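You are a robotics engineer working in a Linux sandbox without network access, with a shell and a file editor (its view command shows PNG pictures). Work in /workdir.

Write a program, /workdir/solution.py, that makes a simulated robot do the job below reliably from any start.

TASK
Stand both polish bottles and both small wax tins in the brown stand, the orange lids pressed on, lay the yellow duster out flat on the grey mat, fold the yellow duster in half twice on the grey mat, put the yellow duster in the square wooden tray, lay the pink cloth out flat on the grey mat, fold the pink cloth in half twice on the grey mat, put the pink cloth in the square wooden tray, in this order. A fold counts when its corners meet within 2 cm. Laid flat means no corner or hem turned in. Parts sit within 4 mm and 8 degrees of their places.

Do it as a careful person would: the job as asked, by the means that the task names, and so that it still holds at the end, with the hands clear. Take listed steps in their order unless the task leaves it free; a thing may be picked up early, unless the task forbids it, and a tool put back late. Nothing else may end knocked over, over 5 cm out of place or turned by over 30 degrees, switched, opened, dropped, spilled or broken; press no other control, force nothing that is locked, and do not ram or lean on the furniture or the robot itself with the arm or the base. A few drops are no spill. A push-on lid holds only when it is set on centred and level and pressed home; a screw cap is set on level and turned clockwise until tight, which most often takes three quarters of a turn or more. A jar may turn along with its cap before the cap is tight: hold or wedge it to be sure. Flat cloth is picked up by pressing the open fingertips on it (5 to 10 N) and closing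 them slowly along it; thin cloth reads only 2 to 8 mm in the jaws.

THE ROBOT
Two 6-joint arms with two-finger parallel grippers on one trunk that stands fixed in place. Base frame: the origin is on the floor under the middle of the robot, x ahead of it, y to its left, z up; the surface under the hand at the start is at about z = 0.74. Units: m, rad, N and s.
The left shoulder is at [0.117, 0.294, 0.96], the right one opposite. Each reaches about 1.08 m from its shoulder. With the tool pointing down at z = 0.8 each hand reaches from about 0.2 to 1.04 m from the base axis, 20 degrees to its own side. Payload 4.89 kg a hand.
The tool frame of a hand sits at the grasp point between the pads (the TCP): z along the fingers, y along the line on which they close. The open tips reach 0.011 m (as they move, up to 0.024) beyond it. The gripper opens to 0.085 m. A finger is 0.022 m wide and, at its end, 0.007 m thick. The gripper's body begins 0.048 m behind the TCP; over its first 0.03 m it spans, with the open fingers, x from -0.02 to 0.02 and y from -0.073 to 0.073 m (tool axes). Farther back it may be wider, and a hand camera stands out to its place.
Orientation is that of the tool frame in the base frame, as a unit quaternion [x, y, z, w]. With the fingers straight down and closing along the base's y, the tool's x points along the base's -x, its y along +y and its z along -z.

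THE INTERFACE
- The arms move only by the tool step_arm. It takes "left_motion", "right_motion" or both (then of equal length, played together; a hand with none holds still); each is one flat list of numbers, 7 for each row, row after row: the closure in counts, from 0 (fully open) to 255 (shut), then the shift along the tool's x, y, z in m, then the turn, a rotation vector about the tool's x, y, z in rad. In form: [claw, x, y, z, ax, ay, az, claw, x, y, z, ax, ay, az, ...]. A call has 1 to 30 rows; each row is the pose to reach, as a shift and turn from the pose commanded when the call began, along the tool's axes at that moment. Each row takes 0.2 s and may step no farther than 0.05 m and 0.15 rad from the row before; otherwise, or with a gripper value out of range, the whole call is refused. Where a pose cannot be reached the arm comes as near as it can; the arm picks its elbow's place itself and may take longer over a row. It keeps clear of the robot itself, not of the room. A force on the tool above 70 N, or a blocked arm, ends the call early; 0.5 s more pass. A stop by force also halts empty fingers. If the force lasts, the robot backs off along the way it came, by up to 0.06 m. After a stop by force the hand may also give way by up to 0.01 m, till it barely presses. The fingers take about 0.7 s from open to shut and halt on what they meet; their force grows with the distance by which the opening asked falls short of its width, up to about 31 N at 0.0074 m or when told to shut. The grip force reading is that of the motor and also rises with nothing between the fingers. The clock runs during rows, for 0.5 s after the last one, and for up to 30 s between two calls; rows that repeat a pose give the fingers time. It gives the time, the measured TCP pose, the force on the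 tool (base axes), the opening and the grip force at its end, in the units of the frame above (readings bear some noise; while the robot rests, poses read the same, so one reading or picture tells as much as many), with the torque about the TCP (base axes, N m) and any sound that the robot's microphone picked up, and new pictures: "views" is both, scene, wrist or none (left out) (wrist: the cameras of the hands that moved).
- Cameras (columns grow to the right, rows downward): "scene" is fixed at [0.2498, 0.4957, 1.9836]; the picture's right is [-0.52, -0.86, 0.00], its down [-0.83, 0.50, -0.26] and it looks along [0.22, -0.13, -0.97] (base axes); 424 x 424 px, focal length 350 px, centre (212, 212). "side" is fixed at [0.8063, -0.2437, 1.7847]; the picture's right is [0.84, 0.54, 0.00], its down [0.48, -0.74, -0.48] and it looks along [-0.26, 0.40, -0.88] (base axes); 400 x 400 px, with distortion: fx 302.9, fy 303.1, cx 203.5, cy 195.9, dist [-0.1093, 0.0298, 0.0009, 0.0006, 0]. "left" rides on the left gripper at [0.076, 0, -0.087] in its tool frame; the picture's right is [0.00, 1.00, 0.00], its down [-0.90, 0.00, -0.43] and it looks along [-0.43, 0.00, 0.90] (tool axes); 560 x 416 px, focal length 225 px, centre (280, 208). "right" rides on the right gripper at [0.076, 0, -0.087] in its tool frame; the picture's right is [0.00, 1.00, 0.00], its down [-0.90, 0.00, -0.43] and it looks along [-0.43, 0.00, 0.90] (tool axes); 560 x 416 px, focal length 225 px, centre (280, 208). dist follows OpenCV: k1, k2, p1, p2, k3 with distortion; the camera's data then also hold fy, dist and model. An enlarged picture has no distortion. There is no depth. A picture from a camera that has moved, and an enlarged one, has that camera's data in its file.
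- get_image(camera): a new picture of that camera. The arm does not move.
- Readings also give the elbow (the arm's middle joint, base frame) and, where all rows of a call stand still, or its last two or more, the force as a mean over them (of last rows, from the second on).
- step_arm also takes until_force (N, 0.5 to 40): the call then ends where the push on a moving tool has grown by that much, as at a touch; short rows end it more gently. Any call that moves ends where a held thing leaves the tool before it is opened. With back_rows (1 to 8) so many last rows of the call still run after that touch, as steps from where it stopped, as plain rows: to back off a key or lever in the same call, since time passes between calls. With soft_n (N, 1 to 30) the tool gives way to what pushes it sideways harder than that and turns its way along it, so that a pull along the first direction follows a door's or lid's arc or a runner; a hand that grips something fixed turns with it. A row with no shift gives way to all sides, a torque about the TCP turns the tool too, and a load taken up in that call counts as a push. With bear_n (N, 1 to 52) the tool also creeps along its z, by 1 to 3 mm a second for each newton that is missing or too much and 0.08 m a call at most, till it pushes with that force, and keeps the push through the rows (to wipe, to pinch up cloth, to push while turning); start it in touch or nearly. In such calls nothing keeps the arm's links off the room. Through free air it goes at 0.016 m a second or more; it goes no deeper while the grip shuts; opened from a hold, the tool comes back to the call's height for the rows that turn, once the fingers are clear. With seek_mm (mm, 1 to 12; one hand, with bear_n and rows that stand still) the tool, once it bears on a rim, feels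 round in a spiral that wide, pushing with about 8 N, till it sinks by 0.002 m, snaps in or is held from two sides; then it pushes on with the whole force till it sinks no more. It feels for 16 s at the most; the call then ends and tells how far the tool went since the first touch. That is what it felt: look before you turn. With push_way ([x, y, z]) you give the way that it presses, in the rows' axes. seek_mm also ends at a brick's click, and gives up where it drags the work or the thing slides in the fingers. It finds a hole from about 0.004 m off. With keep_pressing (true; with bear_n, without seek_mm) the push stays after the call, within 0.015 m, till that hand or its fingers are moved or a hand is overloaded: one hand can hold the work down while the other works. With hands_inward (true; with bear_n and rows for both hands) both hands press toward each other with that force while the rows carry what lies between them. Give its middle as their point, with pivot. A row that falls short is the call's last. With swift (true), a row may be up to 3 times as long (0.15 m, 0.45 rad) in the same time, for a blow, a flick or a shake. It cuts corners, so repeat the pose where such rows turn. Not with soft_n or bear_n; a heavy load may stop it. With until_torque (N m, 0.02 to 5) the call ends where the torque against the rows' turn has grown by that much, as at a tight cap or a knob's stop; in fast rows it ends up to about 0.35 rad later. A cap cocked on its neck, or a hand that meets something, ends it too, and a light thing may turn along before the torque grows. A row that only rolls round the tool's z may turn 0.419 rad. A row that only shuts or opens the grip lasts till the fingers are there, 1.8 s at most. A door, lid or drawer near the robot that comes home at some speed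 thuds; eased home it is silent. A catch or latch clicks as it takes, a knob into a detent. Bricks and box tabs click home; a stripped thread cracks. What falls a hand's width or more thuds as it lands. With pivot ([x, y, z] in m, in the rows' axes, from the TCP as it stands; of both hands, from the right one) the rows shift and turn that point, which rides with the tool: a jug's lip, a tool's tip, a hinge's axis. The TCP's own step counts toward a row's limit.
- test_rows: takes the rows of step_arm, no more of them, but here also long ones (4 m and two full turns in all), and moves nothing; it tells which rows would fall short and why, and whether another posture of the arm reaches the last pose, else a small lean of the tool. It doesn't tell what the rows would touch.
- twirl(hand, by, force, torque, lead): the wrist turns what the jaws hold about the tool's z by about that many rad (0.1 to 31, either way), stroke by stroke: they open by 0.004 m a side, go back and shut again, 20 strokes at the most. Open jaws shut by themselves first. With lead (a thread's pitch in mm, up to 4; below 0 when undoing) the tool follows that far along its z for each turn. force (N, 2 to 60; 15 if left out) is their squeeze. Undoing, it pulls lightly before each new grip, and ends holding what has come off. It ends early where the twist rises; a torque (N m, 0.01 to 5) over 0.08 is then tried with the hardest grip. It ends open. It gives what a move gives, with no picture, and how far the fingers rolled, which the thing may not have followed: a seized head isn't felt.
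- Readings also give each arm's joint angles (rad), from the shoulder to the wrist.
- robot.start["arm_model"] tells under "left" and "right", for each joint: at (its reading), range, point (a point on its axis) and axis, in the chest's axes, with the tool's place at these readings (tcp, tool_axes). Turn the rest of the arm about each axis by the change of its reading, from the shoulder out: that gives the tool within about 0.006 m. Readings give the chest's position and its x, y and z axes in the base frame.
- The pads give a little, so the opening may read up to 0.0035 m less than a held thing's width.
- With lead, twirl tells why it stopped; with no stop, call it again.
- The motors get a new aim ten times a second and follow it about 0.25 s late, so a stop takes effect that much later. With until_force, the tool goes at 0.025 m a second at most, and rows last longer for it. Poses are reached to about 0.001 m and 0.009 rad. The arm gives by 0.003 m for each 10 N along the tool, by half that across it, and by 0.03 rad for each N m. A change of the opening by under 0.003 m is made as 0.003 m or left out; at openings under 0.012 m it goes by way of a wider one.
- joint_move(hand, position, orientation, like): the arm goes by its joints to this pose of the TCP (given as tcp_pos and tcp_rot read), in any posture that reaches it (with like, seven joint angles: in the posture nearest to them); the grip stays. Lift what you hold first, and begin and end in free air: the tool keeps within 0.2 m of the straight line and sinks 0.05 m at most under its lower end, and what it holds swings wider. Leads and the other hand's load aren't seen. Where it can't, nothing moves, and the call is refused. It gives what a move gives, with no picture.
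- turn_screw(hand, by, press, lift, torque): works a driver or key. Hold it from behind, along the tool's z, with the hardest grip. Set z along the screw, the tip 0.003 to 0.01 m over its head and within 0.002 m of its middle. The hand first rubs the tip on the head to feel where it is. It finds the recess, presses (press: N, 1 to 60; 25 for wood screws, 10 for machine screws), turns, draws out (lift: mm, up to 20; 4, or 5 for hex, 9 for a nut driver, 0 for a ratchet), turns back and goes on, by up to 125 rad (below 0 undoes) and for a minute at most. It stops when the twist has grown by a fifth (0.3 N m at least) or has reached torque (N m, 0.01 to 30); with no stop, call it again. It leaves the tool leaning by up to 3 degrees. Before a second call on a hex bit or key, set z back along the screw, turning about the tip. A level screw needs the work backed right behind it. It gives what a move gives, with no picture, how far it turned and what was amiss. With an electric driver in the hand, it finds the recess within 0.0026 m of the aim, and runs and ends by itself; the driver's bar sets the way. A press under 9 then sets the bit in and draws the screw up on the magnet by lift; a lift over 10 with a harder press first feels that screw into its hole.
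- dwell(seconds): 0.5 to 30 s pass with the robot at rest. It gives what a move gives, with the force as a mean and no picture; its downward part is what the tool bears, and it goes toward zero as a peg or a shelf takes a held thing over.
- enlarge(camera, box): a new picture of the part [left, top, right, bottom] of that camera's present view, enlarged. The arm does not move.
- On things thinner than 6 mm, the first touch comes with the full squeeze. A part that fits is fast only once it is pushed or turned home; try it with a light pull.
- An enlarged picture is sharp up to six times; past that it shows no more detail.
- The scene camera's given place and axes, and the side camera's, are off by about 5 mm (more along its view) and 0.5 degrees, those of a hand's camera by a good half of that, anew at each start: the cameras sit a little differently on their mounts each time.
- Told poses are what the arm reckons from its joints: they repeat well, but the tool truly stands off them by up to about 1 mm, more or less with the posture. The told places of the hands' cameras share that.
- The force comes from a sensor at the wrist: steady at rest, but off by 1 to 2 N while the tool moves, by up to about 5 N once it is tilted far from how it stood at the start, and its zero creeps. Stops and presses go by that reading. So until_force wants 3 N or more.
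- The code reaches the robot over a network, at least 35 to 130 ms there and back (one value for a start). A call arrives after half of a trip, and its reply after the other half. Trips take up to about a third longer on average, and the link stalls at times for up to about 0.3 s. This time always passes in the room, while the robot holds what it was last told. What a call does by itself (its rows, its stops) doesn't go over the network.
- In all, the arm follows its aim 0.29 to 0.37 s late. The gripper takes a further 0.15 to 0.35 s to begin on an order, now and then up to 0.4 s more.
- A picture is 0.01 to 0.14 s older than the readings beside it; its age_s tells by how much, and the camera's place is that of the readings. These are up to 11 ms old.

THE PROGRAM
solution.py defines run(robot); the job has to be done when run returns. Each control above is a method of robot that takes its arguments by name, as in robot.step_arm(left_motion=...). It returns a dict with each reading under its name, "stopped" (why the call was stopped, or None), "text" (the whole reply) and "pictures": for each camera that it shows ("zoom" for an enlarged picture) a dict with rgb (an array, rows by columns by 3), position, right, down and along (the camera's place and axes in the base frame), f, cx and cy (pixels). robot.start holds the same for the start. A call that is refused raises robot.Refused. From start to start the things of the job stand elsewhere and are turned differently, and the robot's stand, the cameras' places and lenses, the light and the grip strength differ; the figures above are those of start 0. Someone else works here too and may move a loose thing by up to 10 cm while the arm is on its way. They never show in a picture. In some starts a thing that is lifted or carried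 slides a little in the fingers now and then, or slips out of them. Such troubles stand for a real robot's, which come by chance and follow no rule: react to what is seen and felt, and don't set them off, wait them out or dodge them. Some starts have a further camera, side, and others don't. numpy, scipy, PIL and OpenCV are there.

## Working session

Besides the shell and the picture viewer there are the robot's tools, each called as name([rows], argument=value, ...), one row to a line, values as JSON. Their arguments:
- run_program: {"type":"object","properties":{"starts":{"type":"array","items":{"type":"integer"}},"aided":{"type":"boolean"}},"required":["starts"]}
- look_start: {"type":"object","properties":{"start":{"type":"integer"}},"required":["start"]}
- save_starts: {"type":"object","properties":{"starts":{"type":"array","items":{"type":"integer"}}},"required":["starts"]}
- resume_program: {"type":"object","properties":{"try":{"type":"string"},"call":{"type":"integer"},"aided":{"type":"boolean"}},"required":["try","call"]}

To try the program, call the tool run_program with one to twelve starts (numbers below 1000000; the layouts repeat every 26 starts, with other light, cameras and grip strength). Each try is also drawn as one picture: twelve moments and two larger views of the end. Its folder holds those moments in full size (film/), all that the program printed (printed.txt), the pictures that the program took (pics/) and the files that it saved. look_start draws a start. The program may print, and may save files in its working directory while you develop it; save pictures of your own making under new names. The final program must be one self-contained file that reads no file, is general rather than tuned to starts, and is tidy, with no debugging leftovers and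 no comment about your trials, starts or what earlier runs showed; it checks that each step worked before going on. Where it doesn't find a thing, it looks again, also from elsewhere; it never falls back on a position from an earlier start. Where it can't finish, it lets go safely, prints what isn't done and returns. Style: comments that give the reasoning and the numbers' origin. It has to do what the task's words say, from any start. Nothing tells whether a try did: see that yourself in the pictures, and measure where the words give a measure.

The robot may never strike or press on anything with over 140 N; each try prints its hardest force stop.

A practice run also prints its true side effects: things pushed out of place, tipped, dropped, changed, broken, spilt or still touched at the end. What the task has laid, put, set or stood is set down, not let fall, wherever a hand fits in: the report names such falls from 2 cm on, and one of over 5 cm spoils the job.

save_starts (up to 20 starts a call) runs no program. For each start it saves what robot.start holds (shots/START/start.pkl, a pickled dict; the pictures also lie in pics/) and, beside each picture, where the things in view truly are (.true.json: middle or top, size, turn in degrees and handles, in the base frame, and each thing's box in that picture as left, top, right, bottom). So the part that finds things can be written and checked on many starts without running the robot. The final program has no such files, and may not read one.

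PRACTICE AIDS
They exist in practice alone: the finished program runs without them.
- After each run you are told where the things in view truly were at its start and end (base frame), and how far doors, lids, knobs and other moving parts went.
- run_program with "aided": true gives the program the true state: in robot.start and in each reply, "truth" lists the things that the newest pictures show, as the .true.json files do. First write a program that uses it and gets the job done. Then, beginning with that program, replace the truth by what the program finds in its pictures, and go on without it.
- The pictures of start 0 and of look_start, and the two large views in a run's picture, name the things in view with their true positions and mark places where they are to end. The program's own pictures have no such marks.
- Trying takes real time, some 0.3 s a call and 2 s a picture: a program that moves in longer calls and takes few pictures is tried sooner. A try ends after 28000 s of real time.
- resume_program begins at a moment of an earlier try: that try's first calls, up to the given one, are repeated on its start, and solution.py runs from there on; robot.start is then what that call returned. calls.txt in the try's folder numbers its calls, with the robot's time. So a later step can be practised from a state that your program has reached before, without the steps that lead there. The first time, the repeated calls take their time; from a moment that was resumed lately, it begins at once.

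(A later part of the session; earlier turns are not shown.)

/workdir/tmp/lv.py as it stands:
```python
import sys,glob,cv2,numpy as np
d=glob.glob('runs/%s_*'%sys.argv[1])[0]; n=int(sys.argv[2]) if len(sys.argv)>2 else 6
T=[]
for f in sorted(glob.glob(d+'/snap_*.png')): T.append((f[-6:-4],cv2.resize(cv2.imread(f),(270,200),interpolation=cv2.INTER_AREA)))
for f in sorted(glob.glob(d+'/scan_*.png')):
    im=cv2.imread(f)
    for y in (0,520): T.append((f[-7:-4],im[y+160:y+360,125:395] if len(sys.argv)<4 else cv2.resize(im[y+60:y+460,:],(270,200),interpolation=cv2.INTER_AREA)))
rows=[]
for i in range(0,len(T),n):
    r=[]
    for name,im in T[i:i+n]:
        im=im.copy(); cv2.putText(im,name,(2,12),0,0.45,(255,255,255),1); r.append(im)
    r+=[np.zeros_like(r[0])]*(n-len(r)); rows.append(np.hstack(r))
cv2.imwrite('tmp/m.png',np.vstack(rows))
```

resume_program(try="047_start113", call=18, aided=true)

```text
start 113: the program ran to its end; ended at 125 s after 65 calls; force stops 0; side effects: none; picture: runs/048_start113/film.png
truly, at the start (base frame, m): small wax tin middle [0.36, 0.072, 0.758], turned 33.0 degrees; polish bottle middle [0.481, 0.022, 0.783], turned -169.0 degrees; small wax tin middle [0.563, 0.095, 0.758], turned -160.0 degrees; polish bottle middle [0.541, -0.034, 0.783], turned -99.0 degrees; orange tin lid middle [0.469, 0.096, 0.747], turned 127.0 degrees; orange tin lid middle [0.432, -0.102, 0.747], turned 65.0 degrees; yellow duster middle [0.475, 0.861, 0.761], its own corners [[0.472, 0.739, 0.743], [0.523, 0.826, 0.741], [0.427, 0.95, 0.755], [0.488, 0.778, 0.763]], 19% lying open; grey mat top [0.655, 0.405, 0.742], turned -90.0 degrees; cloth tray top [0.831, -0.023, 0.747], turned -90.0 degrees; pink cloth middle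 [0.726, 0.82, 0.763], its own corners [[0.723, 0.935, 0.751], [0.726, 0.842, 0.741], [0.691, 0.797, 0.767], [0.702, 0.894, 0.742]], 24% lying open; brown polish stand middle [0.64, -0.006, 0.755], turned -90.0 degrees; square wooden tray middle [0.831, -0.023, 0.757], turned -90.0 degrees
truly, at the end (base frame, m): small wax tin middle [0.36, 0.072, 0.758], turned 33.0 degrees; polish bottle middle [0.481, 0.022, 0.783], turned -169.0 degrees; small wax tin middle [0.563, 0.095, 0.758], turned -160.0 degrees; polish bottle middle [0.541, -0.034, 0.783], turned -99.0 degrees; orange tin lid middle [0.469, 0.096, 0.747], turned 127.0 degrees; orange tin lid middle [0.432, -0.102, 0.747], turned 65.0 degrees; yellow duster middle [0.589, 0.35, 0.756], its own corners [[0.496, 0.351, 0.748], [0.568, 0.402, 0.743], [0.683, 0.412, 0.743], [0.612, 0.272, 0.743]], 35% lying open; grey mat top [0.655, 0.405, 0.742], turned -90.0 degrees; cloth tray top [0.831, -0.023, 0.747], turned -90.0 degrees; pink cloth middle [0.726, 0.82, 0.763], its own corners [[0.723, 0.935, 0.751], [0.726, 0.842, 0.741], [0.691, 0.797, 0.767], [0.702, 0.894, 0.742]], 24% lying open; brown polish stand middle [0.64, -0.006, 0.755], turned -90.0 degrees; square wooden tray middle [0.831, -0.023, 0.757], turned -90.0 degrees; orange t-shirt middle [0.605, -0.344, 0.752], its own corners (two of the hem, then the upper outer ends) [[0.411, -0.341, 0.745], [0.407, -0.354, 0.765], [0.559, -0.426, 0.759], [0.554, -0.264, 0.759]], the middle of its top edge [0.715, -0.358, 0.759], 37% lying open
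```

```bash
cd /workdir; ls runs | tail -2; grep -v '^  [bsl]' runs/048_start113/log.txt; python3 tmp/lv.py 048
```

```text
047_start113
048_start113
scan y 1 48.6 51 area 0.0167 open 0.19 e1 157 e2 216 [0.0, 0.0, 0.0, 0.0, 0.0, 0.0, 0.0, 0.0] [[0.472, 0.739, 0.743], [0.523, 0.826, 0.741], [0.427, 0.95, 0.755], [0.488, 0.778, 0.763]]
{'then': [('ridge', 1.0, 0.04), ('ridge', 0.0, 0.04)]}
  plans 13 0.21
REHANG ridge 1.0 ['left'] [-1.  0.] 0.04 0.075
@ lifted 62.5 [0.0027] [6.4] [[-4, 100, -19], [-55, 22, -24], [21, -111, -13], [-22, 62, -4]] 212 213
@ up 67.3 [0.0027] [6.9] [[94, -34, -136], [31, -218, -136], [25, -116, -136], [25, 36, -39]] 254 272
@ laid 72.8 [0.0027] [6.6] [[-9, -45, -15], [-116, -187, -15], [-122, -102, -3], [-14, 45, -15]] 253 253
scan y 2 87.9 171 area 0.0273 open 0.32 e1 90 e2 254 [0.0, 0.0, 0.0, 0.0, 0.05, 0.0, 0.0] [[0.559, 0.395, 0.743], [0.666, 0.537, 0.743], [0.672, 0.452, 0.752], [0.563, 0.305, 0.743]]
  plans 28 0.43
REHANG ridge 0.0 ['left'] [-1.  0.] 0.25 0.127
@ lifted 102.9 [0.0044] [35.7] [[27, -13, -18], [-78, -129, -23], [-90, -46, -17], [20, 103, -23]] 252 252
@ up 105.9 [0.0044] [35.9] [[35, -13, -16], [74, -28, -113], [23, -65, -186], [48, 69, -136]] 136 178
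@ laid 110.3 [0.0044] [35.7] [[23, -4, -4], [-44, -51, -16], [-159, -62, -16], [-88, 78, -16]] 191 191
scan y 3 124.6 275 area 0.0294 open 0.35 e1 140 e2 197 [0.0, 0.0, 0.0, 0.0, 0.0, 0.0, 0.0, 0.0, 0.0] [[0.496, 0.351, 0.748], [0.568, 0.402, 0.743], [0.683, 0.412, 0.743], [0.612, 0.272, 0.743]]
```

```bash
cd /workdir && ls && wc -l src/* && cat build.sh
```

```text
__pycache__
build.sh
exp
log.txt
old
over_p00.pkl
pics
runs
shots
solution.py
src
start0
tmp
    70 src/00_head.py
   172 src/10_arms.py
   186 src/20_camera.py
   264 src/30_rig.py
   339 src/40_parts.py
   264 src/50_scan.py
   303 src/55_hands.py
   540 src/60_cloth.py
    32 src/90_run.py
  2170 total
#!/bin/bash
# ./build.sh exp/x.py : dev build with that main;  ./build.sh dev : real main with logs;  ./build.sh final
cd /workdir
case "$1" in
 final) cat src/*.py | grep -v '# dev$' | python3 -c "
import sys,re
s=sys.stdin.read(); s=re.sub(r'\n{4,}','\n\n\n',s); print(s.rstrip())" > solution.py ;;
 dev) cat src/*.py > solution.py ;;
 *) cat src/*.py "$@" > solution.py ;;
esac
python3 -m py_compile solution.py && cp solution.py tmp/sol.py
```

```bash
cd /workdir && cat src/00_head.py src/10_arms.py
```

```text
"""Polish stand and cloth folding for a two-armed robot.

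The job: stand two bottles and two tins in the stand and press the lids on; then, for each of two
cloths, lay it flat on the mat, fold it twice and put it in the tray.

Everything is measured with the hand cameras, which are first calibrated on the mat's grain. Each
step is a loop of look, act and look again, so a slip or a moved thing only costs another round.
Lengths are in m, angles in rad, forces in N, all in the base frame unless said otherwise.
"""
import itertools
import pickle  # dev
import re
import time  # dev
from contextlib import suppress
from dataclasses import dataclass
from functools import cached_property

import cv2
import numpy as np
from scipy.optimize import least_squares
from scipy.spatial.transform import Rotation

np.set_printoptions(precision=4, suppress=True, linewidth=200)  # dev
_LOG = open('log.txt', 'w')  # dev
_T0 = time.time()  # dev
def note(*a): _LOG.write(' '.join(str(x) for x in a) + '\n'); _LOG.flush()  # dev

LEFT, RIGHT = 'left', 'right'
HANDS = (LEFT, RIGHT)
SIDE = {LEFT: 1, RIGHT: -1}

# The bench, which stands square to the robot. Its place is found anew at each start.
TABLE_Z = 0.740
MAT_Z = TABLE_Z + 0.002
MAT_HALF = np.array([0.275, 0.25])
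BENCH = np.array([[-0.305, -0.585], [0.325, 0.585]])    # its corners, from the middle of the mat
WALLS = BENCH[1] + 0.01             # the back wall and the left wall

JAW = 0.085                         # full opening


class Trouble(Exception):
    """A move or a step did not go as planned; the caller looks again and decides."""


def unit(v):
    return np.asarray(v, float) / (np.linalg.norm(v) + 1e-12)


def way(angle):
    """The level unit vector at this angle from the x axis."""
    return np.array([np.cos(angle), np.sin(angle)])


def bearing(v):
    return np.arctan2(v[1], v[0])


def across(v):
    """v turned a quarter turn to the left."""
    return np.array([-v[1], v[0]])


def wrap(angle, period=2 * np.pi):
    return (angle + period / 2) % period - period / 2


def dist(a, b):
    return float(np.linalg.norm(np.asarray(a) - np.asarray(b)))


# ---------------------------------------------------------------------------------------------
# Arm geometry
#
# A pose is six numbers: x, y, z, yaw, lean_x, lean_y. The tool points down, is turned by yaw and
# then leaned so that the fingers point along the lean vector by its length in rad. At yaw 0 the
# jaws close along y and the camera is on the robot's side. Straight blends of such poses never
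# wind the wrist past its stop, as blends of quaternions might.
# ---------------------------------------------------------------------------------------------
DOWN = np.diag([-1.0, 1.0, -1.0])
# Link lengths, read off robot.start["arm_model"].
SHOULDER = {hand: np.array([0.06, 0.42 * SIDE[hand], 0.96]) for hand in HANDS}
UPPER_ARM, FOREARM, INSET, WRIST, TOOL = 0.425, 0.392, 0.134, 0.0997, 0.2422
SPAN = (0.23, 0.803)    # shoulder to wrist: clear of the shoulder, and 2 % short of a straight arm
ROLL_LIMIT = 2.95       # the last joint stops at 3.05
# Balls (x, y, z, radius; tool axes) that cover fingers, knuckles, body, camera, cable box, wrist.
TOOL_BALLS = np.array([[0, 0, -0.01, 0.022], [0, 0.025, -0.055, 0.03], [0, -0.025, -0.055, 0.03],
                       [0, 0, -0.10, 0.043], [0.085, 0, -0.11, 0.035], [-0.05, 0, -0.11, 0.033],
                       [0, 0, -0.15, 0.045], [0, 0, -0.20, 0.045], [0, 0, -0.242, 0.05],
                       [0, 0, -0.275, 0.045]])


def pose(xy, z, yaw=0.0, lean=(0.0, 0.0)):
    return np.array([xy[0], xy[1], z, yaw, lean[0], lean[1]], float)


def raised(q, by):
    return q + np.array([0, 0, by, 0, 0, 0])


def shifted(poses, xy):
    return np.asarray(poses) + np.r_[xy, 0, 0, 0, 0]


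def at_height(q, z):
    return raised(q, z - q[2])


def frames(poses):
    """The tool's axes (as columns) for each pose."""
    q = np.atleast_2d(poses)
    zero = np.zeros(len(q))
    lean = Rotation.from_rotvec(np.column_stack([q[:, 5], -q[:, 4], zero]))
    return (lean * Rotation.from_rotvec(np.column_stack([zero, zero, q[:, 3]]))).as_matrix() @ DOWN


def posed(place, axes, rough_yaw):
    """The pose with this place and these axes; rough_yaw settles which whole turn it is in."""
    lean = unit(axes[:2, 2]) * np.arccos(np.clip(-axes[2, 2], -1, 1))
    level = Rotation.from_rotvec([-lean[1], lean[0], 0]).apply(axes[:, 0])
    return pose(place, place[2], rough_yaw + wrap(bearing(-level) - rough_yaw), lean)


def tipped(q, lean):
    """The pose with a further lean on top of its own."""
    return posed(q[:3], Rotation.from_rotvec([lean[1], -lean[0], 0]).as_matrix() @ frames(q)[0], q[3])


def heading(hand, xy):
    """Bearing of the arm's plane when its wrist is over xy; the wrist sits INSET off that plane."""
    d = np.asarray(xy)[..., :2] - SHOULDER[hand][:2]
    inset = np.arcsin(np.minimum(1, INSET / np.linalg.norm(d, axis=-1)))
    return np.arctan2(d[..., 1], d[..., 0]) + SIDE[hand] * inset


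class Posture:
    """Elbow-up inverse kinematics for a list of poses, with the arm as a chain of balls."""
    RADII = np.r_[TOOL_BALLS[:, 3], [0.047] * 11, [0.068] * 3, [0.062] * 5]

    def __init__(self, hand, poses):
        self.shoulder = SHOULDER[hand]
        self.q = q = np.atleast_2d(poses)
        self.axes = axes = frames(q)
        self.wrist = q[:, :3] - TOOL * axes[:, :, 2]
        psi = heading(hand, self.wrist)
        self.ahead = np.column_stack([np.cos(psi), np.sin(psi), 0 * psi])
        normal = np.column_stack([-np.sin(psi), np.cos(psi), 0 * psi])
        self.outward = SIDE[hand] * normal
        link = np.cross(axes[:, :, 2], normal)
        self.link = link / np.linalg.norm(link, axis=1, keepdims=True)
        self.reach = self.wrist - WRIST * self.link + INSET * self.outward - self.shoulder
        self.span = np.linalg.norm(self.reach, axis=1)
        self.rough_roll = psi - q[:, 3]

    @cached_property
    def roll(self):
        x, z = self.axes[:, :, 0], self.axes[:, :, 2]
        roll = np.arctan2(np.sum(np.cross(x, self.link) * z, axis=1), -np.sum(self.link * x, axis=1))
        return self.rough_roll + wrap(roll - self.rough_roll)

    @cached_property
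    def centres(self):
        """Of the balls: tool, two wrist links, forearm, elbow and upper arm."""
        bend = (UPPER_ARM ** 2 + self.span ** 2 - FOREARM ** 2) / (2 * UPPER_ARM * self.span)
        rise = np.arctan2(self.reach[:, 2], np.sum(self.reach * self.ahead, axis=1)) + np.arccos(np.clip(bend, -1, 1))
        upper = UPPER_ARM * (np.cos(rise)[:, None] * self.ahead + np.sin(rise)[:, None] * [0, 0, 1])
        elbow = self.shoulder + upper
        balls = [self.q[:, :3] + self.axes @ ball[:3] for ball in TOOL_BALLS]
        balls += [self.wrist - t * self.link for t in (0.05, 0.1, 0.125)]
        balls += [self.wrist - WRIST * self.link + t * self.outward for t in (0.06, 0.12, 0.16)]
        balls += [elbow + t * (self.reach - upper) for t in (0.17, 0.33, 0.5, 0.67, 0.83)]
        balls += [elbow - t * self.outward for t in (0.0, 0.08, 0.15)]
        balls += [elbow - INSET * self.outward - t * upper for t in (0.2, 0.4, 0.6, 0.8, 1.0)]
        return np.stack(balls, axis=1)

    def in_reach(self):
        return (self.span > SPAN[0]) & (self.span < SPAN[1]) & (np.abs(self.roll) < ROLL_LIMIT)

    def room(self, corner, boxes=()):
        """Clearance to the two walls that meet at corner, to boxes and, fingers aside, to the bench."""
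        gaps = [(corner - self.centres[:, :, :2]).min(axis=2) - self.RADII,
                self.centres[:, 3:, 2] - self.RADII[3:] - TABLE_Z]
        for low, high in boxes:
            outside = np.maximum(np.maximum(low - self.centres, self.centres - high), 0)
            gaps.append(np.linalg.norm(outside, axis=2) - self.RADII)
        return np.hstack(gaps).min(axis=1)

    def gap_to(self, other):
        """Clearance to the other arm, pose by pose (either may hold a single pose)."""
        d = np.linalg.norm(self.centres[:, :, None] - other.centres[:, None], axis=-1)
        return (d - self.RADII[:, None] - self.RADII).min(axis=(1, 2))


def tip_reach(gap):
    """How far the fingertips reach beyond the TCP: they swing on links of 0.057."""
    return np.sqrt(0.057 ** 2 - (gap / 2 - 0.006) ** 2) - 0.0327


def backed(poses, by):
    """The poses drawn back along the fingers: from where the tips are to be to where the TCP is."""
    q = np.array(poses, float)
    q[..., :3] -= by * frames(q)[:, :, 2].reshape(q[..., :3].shape)
    return q


def within_reach(hand, poses, back=0.0):
    """The poses, each leaned along the arm by the least angle that brings it into reach.

    With back, they give a point that far beyond the TCP, and the TCP's poses are returned.
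    """
    q = np.array(np.atleast_2d(poses), float)
    ahead = way(heading(hand, q)).T
    for _ in range(45):
        span = Posture(hand, backed(q, back)).span
        step = 0.02 * ((span > SPAN[1] - 0.003).astype(float) - (span < SPAN[0] + 0.003))
        if not step.any():
            break
        q[:, 4:6] += step[:, None] * ahead
    return backed(q if np.ndim(poses) == 2 else q[0], back)


def blend(paths, step=0.045):
    """Fills in waypoints, for all hands alike, till each step is short enough for one row."""
    paths = {hand: np.array(path, float) for hand, path in paths.items()}
    dense = {hand: [] for hand in paths}
    for i in range(1, len(next(iter(paths.values())))):
        count = 1
        for path in paths.values():
            d = path[i] - path[i - 1]
            turn = abs(d[3]) + np.hypot(d[4], d[5])
            count = max(count, int(np.ceil(max(np.linalg.norm(d[:3]) / step, turn / 0.14))))
        for hand, path in paths.items():
            dense[hand] += list(np.linspace(path[i - 1], path[i], count + 1)[1:])
    return {hand: np.array(rows) for hand, rows in dense.items()}


def thin_out(path, step):
    """Waypoints along the same path, evenly spaced; a radian of turn counts as 0.15 m."""
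    path = np.array(path)
    run = np.r_[0, np.cumsum(np.linalg.norm(np.diff(path[:, :4], axis=0) * [1, 1, 1, 0.15], axis=1))]
    marks = np.linspace(0, run[-1], int(run[-1] / step) + 2)
    return np.column_stack([np.interp(marks, run, column) for column in path.T])
```

```bash
cd /workdir && cat src/55_hands.py
```

```text
# ---------------------------------------------------------------------------------------------
# Moves with cloth. Their poses give the fingertips: their middle, and their lowest edge's height.
# ---------------------------------------------------------------------------------------------
TIPS = tip_reach(0.0)
LAYER = 0.0013          # what one layer of cloth adds to the reading of the jaws
EMPTY = 0.0014          # shut on nothing they read up to 1.2 mm, on a single layer 1.6 mm or more
BLADE = 0.029           # pushed at its edge, the cloth stands up in the jaws from about this far in
PLEAT = 0.016           # the jaws' opening at which a pleat has risen fully
RELEASE_Z = 0.016       # let go this high, a fingertip meets the standing hem with some leverage
V = dict()  # dev


@dataclass
class Grip:
    """A pinch: the middle of the open jaws, and the line of closing, which points into the cloth."""
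    xy: np.ndarray
    inward: np.ndarray
    gap: float
    force: float = 6.0      # with which the fingertips bear down
    tilt: float = 0.0       # the inner finger is the lower one by this angle
    pleat: bool = False     # whether it is to raise an even pleat, with both fingers on flat cloth


def edge_grip(edge, inward, depth=BLADE):
    """One finger comes down on the cloth and the other on the mat, 7 mm off the edge."""
    gap = depth + 0.007
    return Grip(edge + (depth - gap / 2) * inward, inward, gap)


def sole(poses, gap):
    """How far the lowest edge of leaning fingertips lies under their middle."""
    return np.abs(frames(poses)[:, 2, :2]) @ [0.011, gap / 2 + 0.007]


def lay_curve(length, drag):
    """(ground covered, height, share of the tip) for laying down a cloth that hangs this long.

    At first the lower edge just trails. That unrolls it, and evens out the layers while they can
    still slip: once one lies on the other they cling harder than the mat holds them.
    """
    return np.array([[0, length + 0.025, 1], [0.2 * drag, length - 0.003, 1], [drag, 0.9 * length, 1],
                     [0.4 * length + 0.92 * drag, 0.54 * length + 0.011, 1],
                     [length + 0.8 * drag, RELEASE_Z + 0.012, V.get('end', 0.5)], [length + drag + 0.005, RELEASE_Z, V.get('end', 0.5)]])


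@dataclass
class Plan:
    """A move with cloth for one hand or two: from the pinches up, and then down to the release."""
    grips: dict
    starts: dict
    up: dict
    down: dict
    pull: np.ndarray        # the way that the hands go at the end
    floor: float = MAT_Z
    turn: float = 0.0       # by how much the cloth is turned on the way
    hem: bool = False       # whether a hem is held, which has to be stroked down at the end
    tip: float = 0.0        # how far the fingers point back along the cloth as it is laid down

    def leads(self, side):
        """Whether that side of the cloth, as it lies now, is to the fore on the way down."""
        return way(bearing(side) + self.turn) @ self.pull > 0

    def stroke(self, end):
        """A hem keeps the bend that it had in the jaws; the rear finger lays it over and presses it."""
        half = max(grip.gap for grip in self.grips.values()) / 2
        return [at_height(shifted(end, (half + run) * self.pull), self.floor + z)
                for run, z in ((0, RELEASE_Z - 0.003), (0.010, 0.008), (0.015, 0.004), (0.015, -0.006))]

    def whole(self):
        """All its poses, from a place over and beside the pinches on. Two hands may not get any
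        farther apart than they began, so their way down is gone through that way as well."""
        paths = {}
        for hand, start in self.starts.items():
            down = [*self.down[hand], *(self.stroke(self.down[hand][-1])[2:3] if self.hem else [])]
            paths[hand] = [*self.approach(hand), start, *self.up[hand], *down]
            if len(self.starts) == 2 and self.widening() > 0.01:
                paths[hand] += list(shifted(down[::-1], self.up[hand][-1][:2] - down[0][:2]))
        return paths

    def widening(self):
        return dist(self.down[LEFT][0][:2], self.down[RIGHT][0][:2]) - dist(self.starts[LEFT][:2], self.starts[RIGHT][:2])

    def approach(self, hand):
        outward = self.starts[hand][:2] - np.mean([q[:2] for q in self.starts.values()], axis=0)
        aside = unit(outward) * np.clip(0.13 - np.linalg.norm(outward), 0, 0.05)
        return shifted(raised(self.starts[hand], 0.11), aside), raised(self.starts[hand], 0.05)


class Hands:
    """Plans such moves and carries them out."""

    def __init__(self, rig):
        self.rig = rig
        self.chance = np.random.default_rng(0)      # varies near-equal choices, so no dead end repeats

    # ----- planning

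    def pinch_poses(self, hand, grip, turn=0.0, lean=(0, 0), slide=(0, 0)):
        """The fingertips' poses for a grip, either way round. They lean as near as they can to
        lean, but only about the line of closing, so that both tips stay on the ground."""
        neutral = heading(hand, grip.xy) - turn / 2
        first = neutral + wrap(bearing(grip.inward) - np.pi / 2 - neutral, np.pi)
        found = []
        for yaw in (first, first - np.pi * np.sign(first - neutral + 1e-9)):
            leans = way(yaw) @ lean + np.array([0, 1, -1, 2, -2, 3, -3, 4, -4, 5, -5]) * 0.11
            poses = np.array([pose(grip.xy, MAT_Z, yaw, by * way(yaw) - grip.tilt * grip.inward)
                              for by in leans if abs(by) < 0.6])
            arms = [Posture(hand, backed(q, TIPS)) for q in (poses, raised(poses, 0.05), shifted(poses, slide))]
            good = np.all([arm.in_reach() for arm in arms], axis=0)
            good &= arms[0].room(self.rig.corner, self.rig.boxes.values()) > 0.006
            found += list(poses[good][:1])
        return found

    def tool_paths(self, paths, step, gap=None):
        """Dense paths of the TCPs for waypoints of the fingertips."""
        dense = {hand: within_reach(hand, path, TIPS) for hand, path in blend(paths, step).items()}
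        for hand, path in dense.items():
            path[:, 2] += sole(path, self.rig.opening[hand] if gap is None else gap)
        return dense

    def strain(self, plan):
        """What speaks against a plan: lean, wrist roll, or no room at all."""
        dense = self.tool_paths(plan.whole(), 0.09, 0.0)
        if self.rig.clearance(dense, {hand: self.rig.park(hand) for hand in HANDS}) < 0.006:
            return np.inf
        leans = [np.linalg.norm(path[:, 4:], axis=1).max() - plan.tip for path in dense.values()]
        rolls = [np.abs(Posture(hand, path).roll).max() for hand, path in dense.items()]
        return sum(leans) + 2 * max(0, max(leans) - 0.5) + 0.1 * sum(rolls)

    def easiest(self, options):
        """Of (handicap, plan) pairs the plan with the least handicap and strain, or None."""
        ranked = []
        for handicap, plan in options:
            least = sum(np.linalg.norm(q[4:]) + 0.1 * max(abs(heading(hand, p) - p[3]) for p in (q, plan.down[hand][-1]))
                        for hand, q in plan.starts.items())
            handicap += 0.05 * self.chance.normal()
            ranked.append((handicap + least, handicap, plan))
        best = (np.inf, None)
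        for bound, handicap, plan in sorted(ranked, key=lambda option: option[0])[:120]:
            if bound < best[0]:
                best = min(best, (handicap + self.strain(plan), plan), key=lambda option: option[0])
        note('  plans', len(ranked), round(best[0], 2))  # dev
        return best[1]

    def slides(self, grip, slide):
        """Ways for either hand to bear on the cloth at the grip and slide along the ground."""
        for hand in HANDS:
            for start in self.pinch_poses(hand, grip, slide=slide):
                yield 0.6 * dist(self.rig.pose(hand)[:3], start[:3]), Plan(
                    {hand: grip}, {hand: start}, {hand: []}, {hand: [shifted(start, slide)]}, unit(slide))

    def hangs(self, grips, length, width, line, pull, drag, floor=MAT_Z, via=None, hem=False, tip=0.0):
        """Ways to lift a cloth by the grips (given by hand), let it hang this long over line and
        lay it down along pull. Two hands end up abreast, width apart. The way bends toward via."""
        middle = np.mean([grip.xy for grip in grips.values()], axis=0)
        via = (middle + line) / 2 if via is None else via
        if len(grips) == 2:
            now = bearing(grips[LEFT].xy - grips[RIGHT].xy)
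            turns = [wrap(bearing(then) - now) for then in (across(pull), -across(pull))
                     if min(np.sin(now), then[1]) > -0.75]      # else the arms would cross
            turns = [turn for turn in turns if abs(turn) < 2.0]
        else:
            now, turns = 0, [wrap(bearing(pull) - bearing(sense * grip.inward)) for grip in grips.values() for sense in (1, -1)]
        pair = len(grips) - 1
        for turn, apart in itertools.product(turns, (0, 0.2, 0.35)[:1 + 2 * pair]):
            ways = [self.pinch_poses(hand, grip, turn, -apart * SIDE[hand] * way(now)) for hand, grip in grips.items()]
            for starts in itertools.product(*ways):
                plan = Plan(grips, dict(zip(grips, starts)), {}, {}, pull, floor, turn, hem, tip)
                for hand, start in plan.starts.items():
                    yaw = start[3] + turn - wrap(start[3] + turn - bearing(across(pull)), np.pi)
                    plan.up[hand] = []
                    for t in np.linspace(0, 1, 7):
                        out = pair * SIDE[hand] * way(now + t * turn)
                        xy = (1 - t) ** 2 * middle + 2 * t * (1 - t) * via + t ** 2 * line + dist(grips[hand].xy, middle) * out
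                        z = floor + (length + 0.06 if t else 0.7 * length + 0.03)
                        plan.up[hand].append(pose(xy, z, start[3] + t * (yaw - start[3]), -apart * out))
                    plan.down[hand] = [tipped(pose(line + run * pull + width / 2 * out, floor + z, yaw, -apart * out), -share * tip * pull)
                                       for run, z, share in lay_curve(length, drag)]
                yield 0.15 * abs(turn) + apart, plan

    # ----- acting

    def tips(self, hand):
        q = self.rig.pose(hand)
        return raised(backed(q, -TIPS), -sole(q, self.rig.opening[hand])[0])

    def go(self, paths, step=0.04, **options):
        """Moves the fingertips on from where they are. A cloth that slips out is not chased: the
        move ends as planned, over the mat, and the next look shows what has become of it."""
        paths = {hand: [self.tips(hand), *np.atleast_2d(path)] for hand, path in paths.items()}
        return self.rig.move(self.tool_paths(paths, step), step=0.049, despite_loss=True, **options)

    def hover(self, plan, gap):
        rig, hands = self.rig, list(plan.starts)
        goals = {hand: rig.park(hand) for hand in HANDS}
        goals.update({hand: within_reach(hand, plan.approach(hand)[0], TIPS) for hand in hands})
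        rig.travel(goals, gap, floor=0.88)
        self.go({hand: plan.approach(hand)[1] for hand in hands})

    def press(self, poses, force):
        """Comes down on the cloth gently and bears on it."""
        rig = self.rig
        self.go({hand: raised(q, -0.004) for hand, q in poses.items()}, 0.005, until_force=4)
        if any(self.tips(hand)[2] > MAT_Z + 0.024 for hand in poses):
            raise Trouble('the fingers have met something above the cloth')
        rig.move({hand: rig.pose(hand) for hand in poses}, hold=2, despite_loss=True, bear_n=force)

    def pinch(self, plan):
        """Presses the open fingertips down, shuts them slowly and checks the catch a little higher."""
        rig, grip = self.rig, next(iter(plan.grips.values()))
        self.hover(plan, grip.gap)
        self.press(plan.starts, grip.force)
        self.peek(plan, 'pressed')  # dev
        note('  bear', rig.state['time'], [(float(self.tips(h)[2].round(4)), float(rig.force(h)[2])) for h in plan.starts])  # dev
        gaps = np.linspace(grip.gap, PLEAT, 5)[1:] if grip.pleat else grip.gap * np.array([0.6, 0.25, 0])
        rig.move({hand: [np.r_[rig.pose(hand), gap] for gap in gaps] for hand in plan.starts},
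                 despite_loss=True, bear_n=grip.force)
        if grip.pleat:      # it stands by now, and fingers that bore down any longer would drag it askew
            rig.move({hand: [np.r_[raised(rig.pose(hand), 0.004), gap] for gap in (PLEAT, PLEAT, 0, 0)] for hand in plan.starts})
        self.peek(plan, 'shut')  # dev
        note('  shut', rig.state['time'], [(float(self.tips(h)[2].round(4)), float(rig.force(h)[2]), rig.gap(h)) for h, g in plan.grips.items()])  # dev
        self.go({hand: [raised(self.tips(hand), z) for z in (0.004, 0.008, 0.012, 0.025)] for hand in plan.starts})
        note('  lifted', rig.state['time'], [(rig.gap(h), rig.state[h + '_grip_force']) for h in plan.starts])  # dev
        self.peek(plan, 'lifted')  # dev
        if any(rig.gap(hand) < EMPTY for hand in plan.starts):
            self.go({hand: at_height(self.tips(hand), MAT_Z + RELEASE_Z) for hand in plan.starts})
            raise Trouble('a pinch caught nothing')

    def peek(self, plan, tag=''):  # dev
        if not V.get('peek'): return  # dev
        hand = list(plan.starts)[0]; self.rig.look(hand, [130, 100, 430, 330])  # dev
        t = next((t for t in self.rig.truth or [] if t['name'] == V.get('name')), None)  # dev
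        mid = np.mean([self.tips(h)[:3] for h in plan.starts], axis=0); ax = self.rig.axes(hand)[:2, 1]; ax = unit(ax) * np.sign(unit(ax) @ (plan.pull if tag in ('up', 'laid', 'opened', 'gone') else way(bearing(plan.pull) - plan.turn)))  # dev
        if t: note('    @', tag, ((np.array(t['own_corners']) - mid) @ np.array([[*ax, 0], [*across(ax), 0], [0, 0, 1]]).T * 1000).round().astype(int).tolist())  # dev

    def stretch(self, plan):
        """Draws the hands apart till the cloth between them is taut, and fits the way down to that."""
        self.go({hand: at_height(plan.down[hand][0], self.tips(hand)[2]) for hand in HANDS}, 0.003, until_force=3)
        line = self.tips(LEFT)[:2] - self.tips(RIGHT)[:2]
        narrower = dist(plan.down[LEFT][0][:2], plan.down[RIGHT][0][:2]) - np.linalg.norm(line) + 0.003
        note('  stretch', self.rig.state['time'], np.linalg.norm(line), narrower, [(self.rig.force(h), self.rig.gap(h)) for h in HANDS])  # dev
        for hand in HANDS:
            plan.down[hand] = shifted(plan.down[hand], -SIDE[hand] * narrower / 2 * unit(line))

    def lay_down(self, plan):
        """Lays the hanging cloth down and leaves it."""
        rig, hands = self.rig, list(plan.starts)
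        self.peek(plan, 'up')  # dev
        self.go(plan.down, 0.03)
        note('  laid', rig.state['time'], [rig.gap(h) for h in hands])  # dev
        self.peek(plan, 'laid')  # dev
        rig.set_gap(hands, max(grip.gap for grip in plan.grips.values()), despite_loss=True)
        self.peek(plan, 'opened')  # dev
        if plan.hem:
            self.go({hand: plan.stroke(self.tips(hand)) for hand in hands}, 0.005, until_force=4)
        rig.withdraw(hands, 0.09)

    def drag(self, plan):
        """Slides the cloth as it lies: the pads grip it better than the mat does."""
        (hand, grip), = plan.grips.items()
        self.hover(plan, grip.gap)
        self.press(plan.starts, grip.force)
        self.rig.move({hand: shifted(self.rig.pose(hand), plan.down[hand][0][:2] - grip.xy)},
                      step=0.01, despite_loss=True, bear_n=grip.force)
        self.rig.withdraw([hand], 0.07)

    def iron(self, plan):
        """The inner finger pins the cloth and stays put; the outer one, as the jaws open and the
        hand follows, lays back what is turned over."""
        (hand, grip), = plan.grips.items()
        self.hover(plan, grip.gap)
        self.press(plan.starts, grip.force)
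        start, rows = self.rig.pose(hand), []
        for run in np.arange(0.002, dist(plan.down[hand][0][:2], grip.xy) + 0.0005, 0.002):
            gap = grip.gap + 2 * run
            rise = tip_reach(gap) - tip_reach(grip.gap) + np.sin(grip.tilt) * run
            rows.append(np.r_[backed(shifted(start, run * plan.pull), rise), gap])
        self.rig.move({hand: rows}, despite_loss=True, bear_n=grip.force)
        self.peek(plan)  # dev
        self.rig.withdraw([hand], 0.07)

    def let_go(self, safe):
        """After trouble: brings what may hang from the hands down toward a safe place, and leaves."""
        rig = self.rig
        shut = [hand for hand in HANDS if rig.opening[hand] < 0.01 and rig.gap(hand) >= EMPTY]
        if shut and min(self.tips(hand)[2] for hand in shut) > MAT_Z + 0.04:
            to_safe = safe - np.mean([self.tips(hand)[:2] for hand in shut], axis=0)
            for share in (1, 0.5, 0):
                over = {hand: shifted(self.tips(hand), share * to_safe) for hand in shut}
                paths = {hand: [self.tips(hand), q, at_height(q, MAT_Z + 0.03)] for hand, q in over.items()}
                if rig.clearance(self.tool_paths(paths, 0.04)) > -0.005:
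                    with suppress(Trouble):
                        self.go({hand: path[1:] for hand, path in paths.items()})
                    break
        for hand in HANDS:
            with suppress(Trouble):
                if rig.opening[hand] < 0.03:
                    rig.set_gap([hand], 0.04, despite_loss=True)
            with suppress(Trouble):
                if rig.pose(hand)[2] < 0.85:
                    rig.withdraw([hand], 0.09)
```

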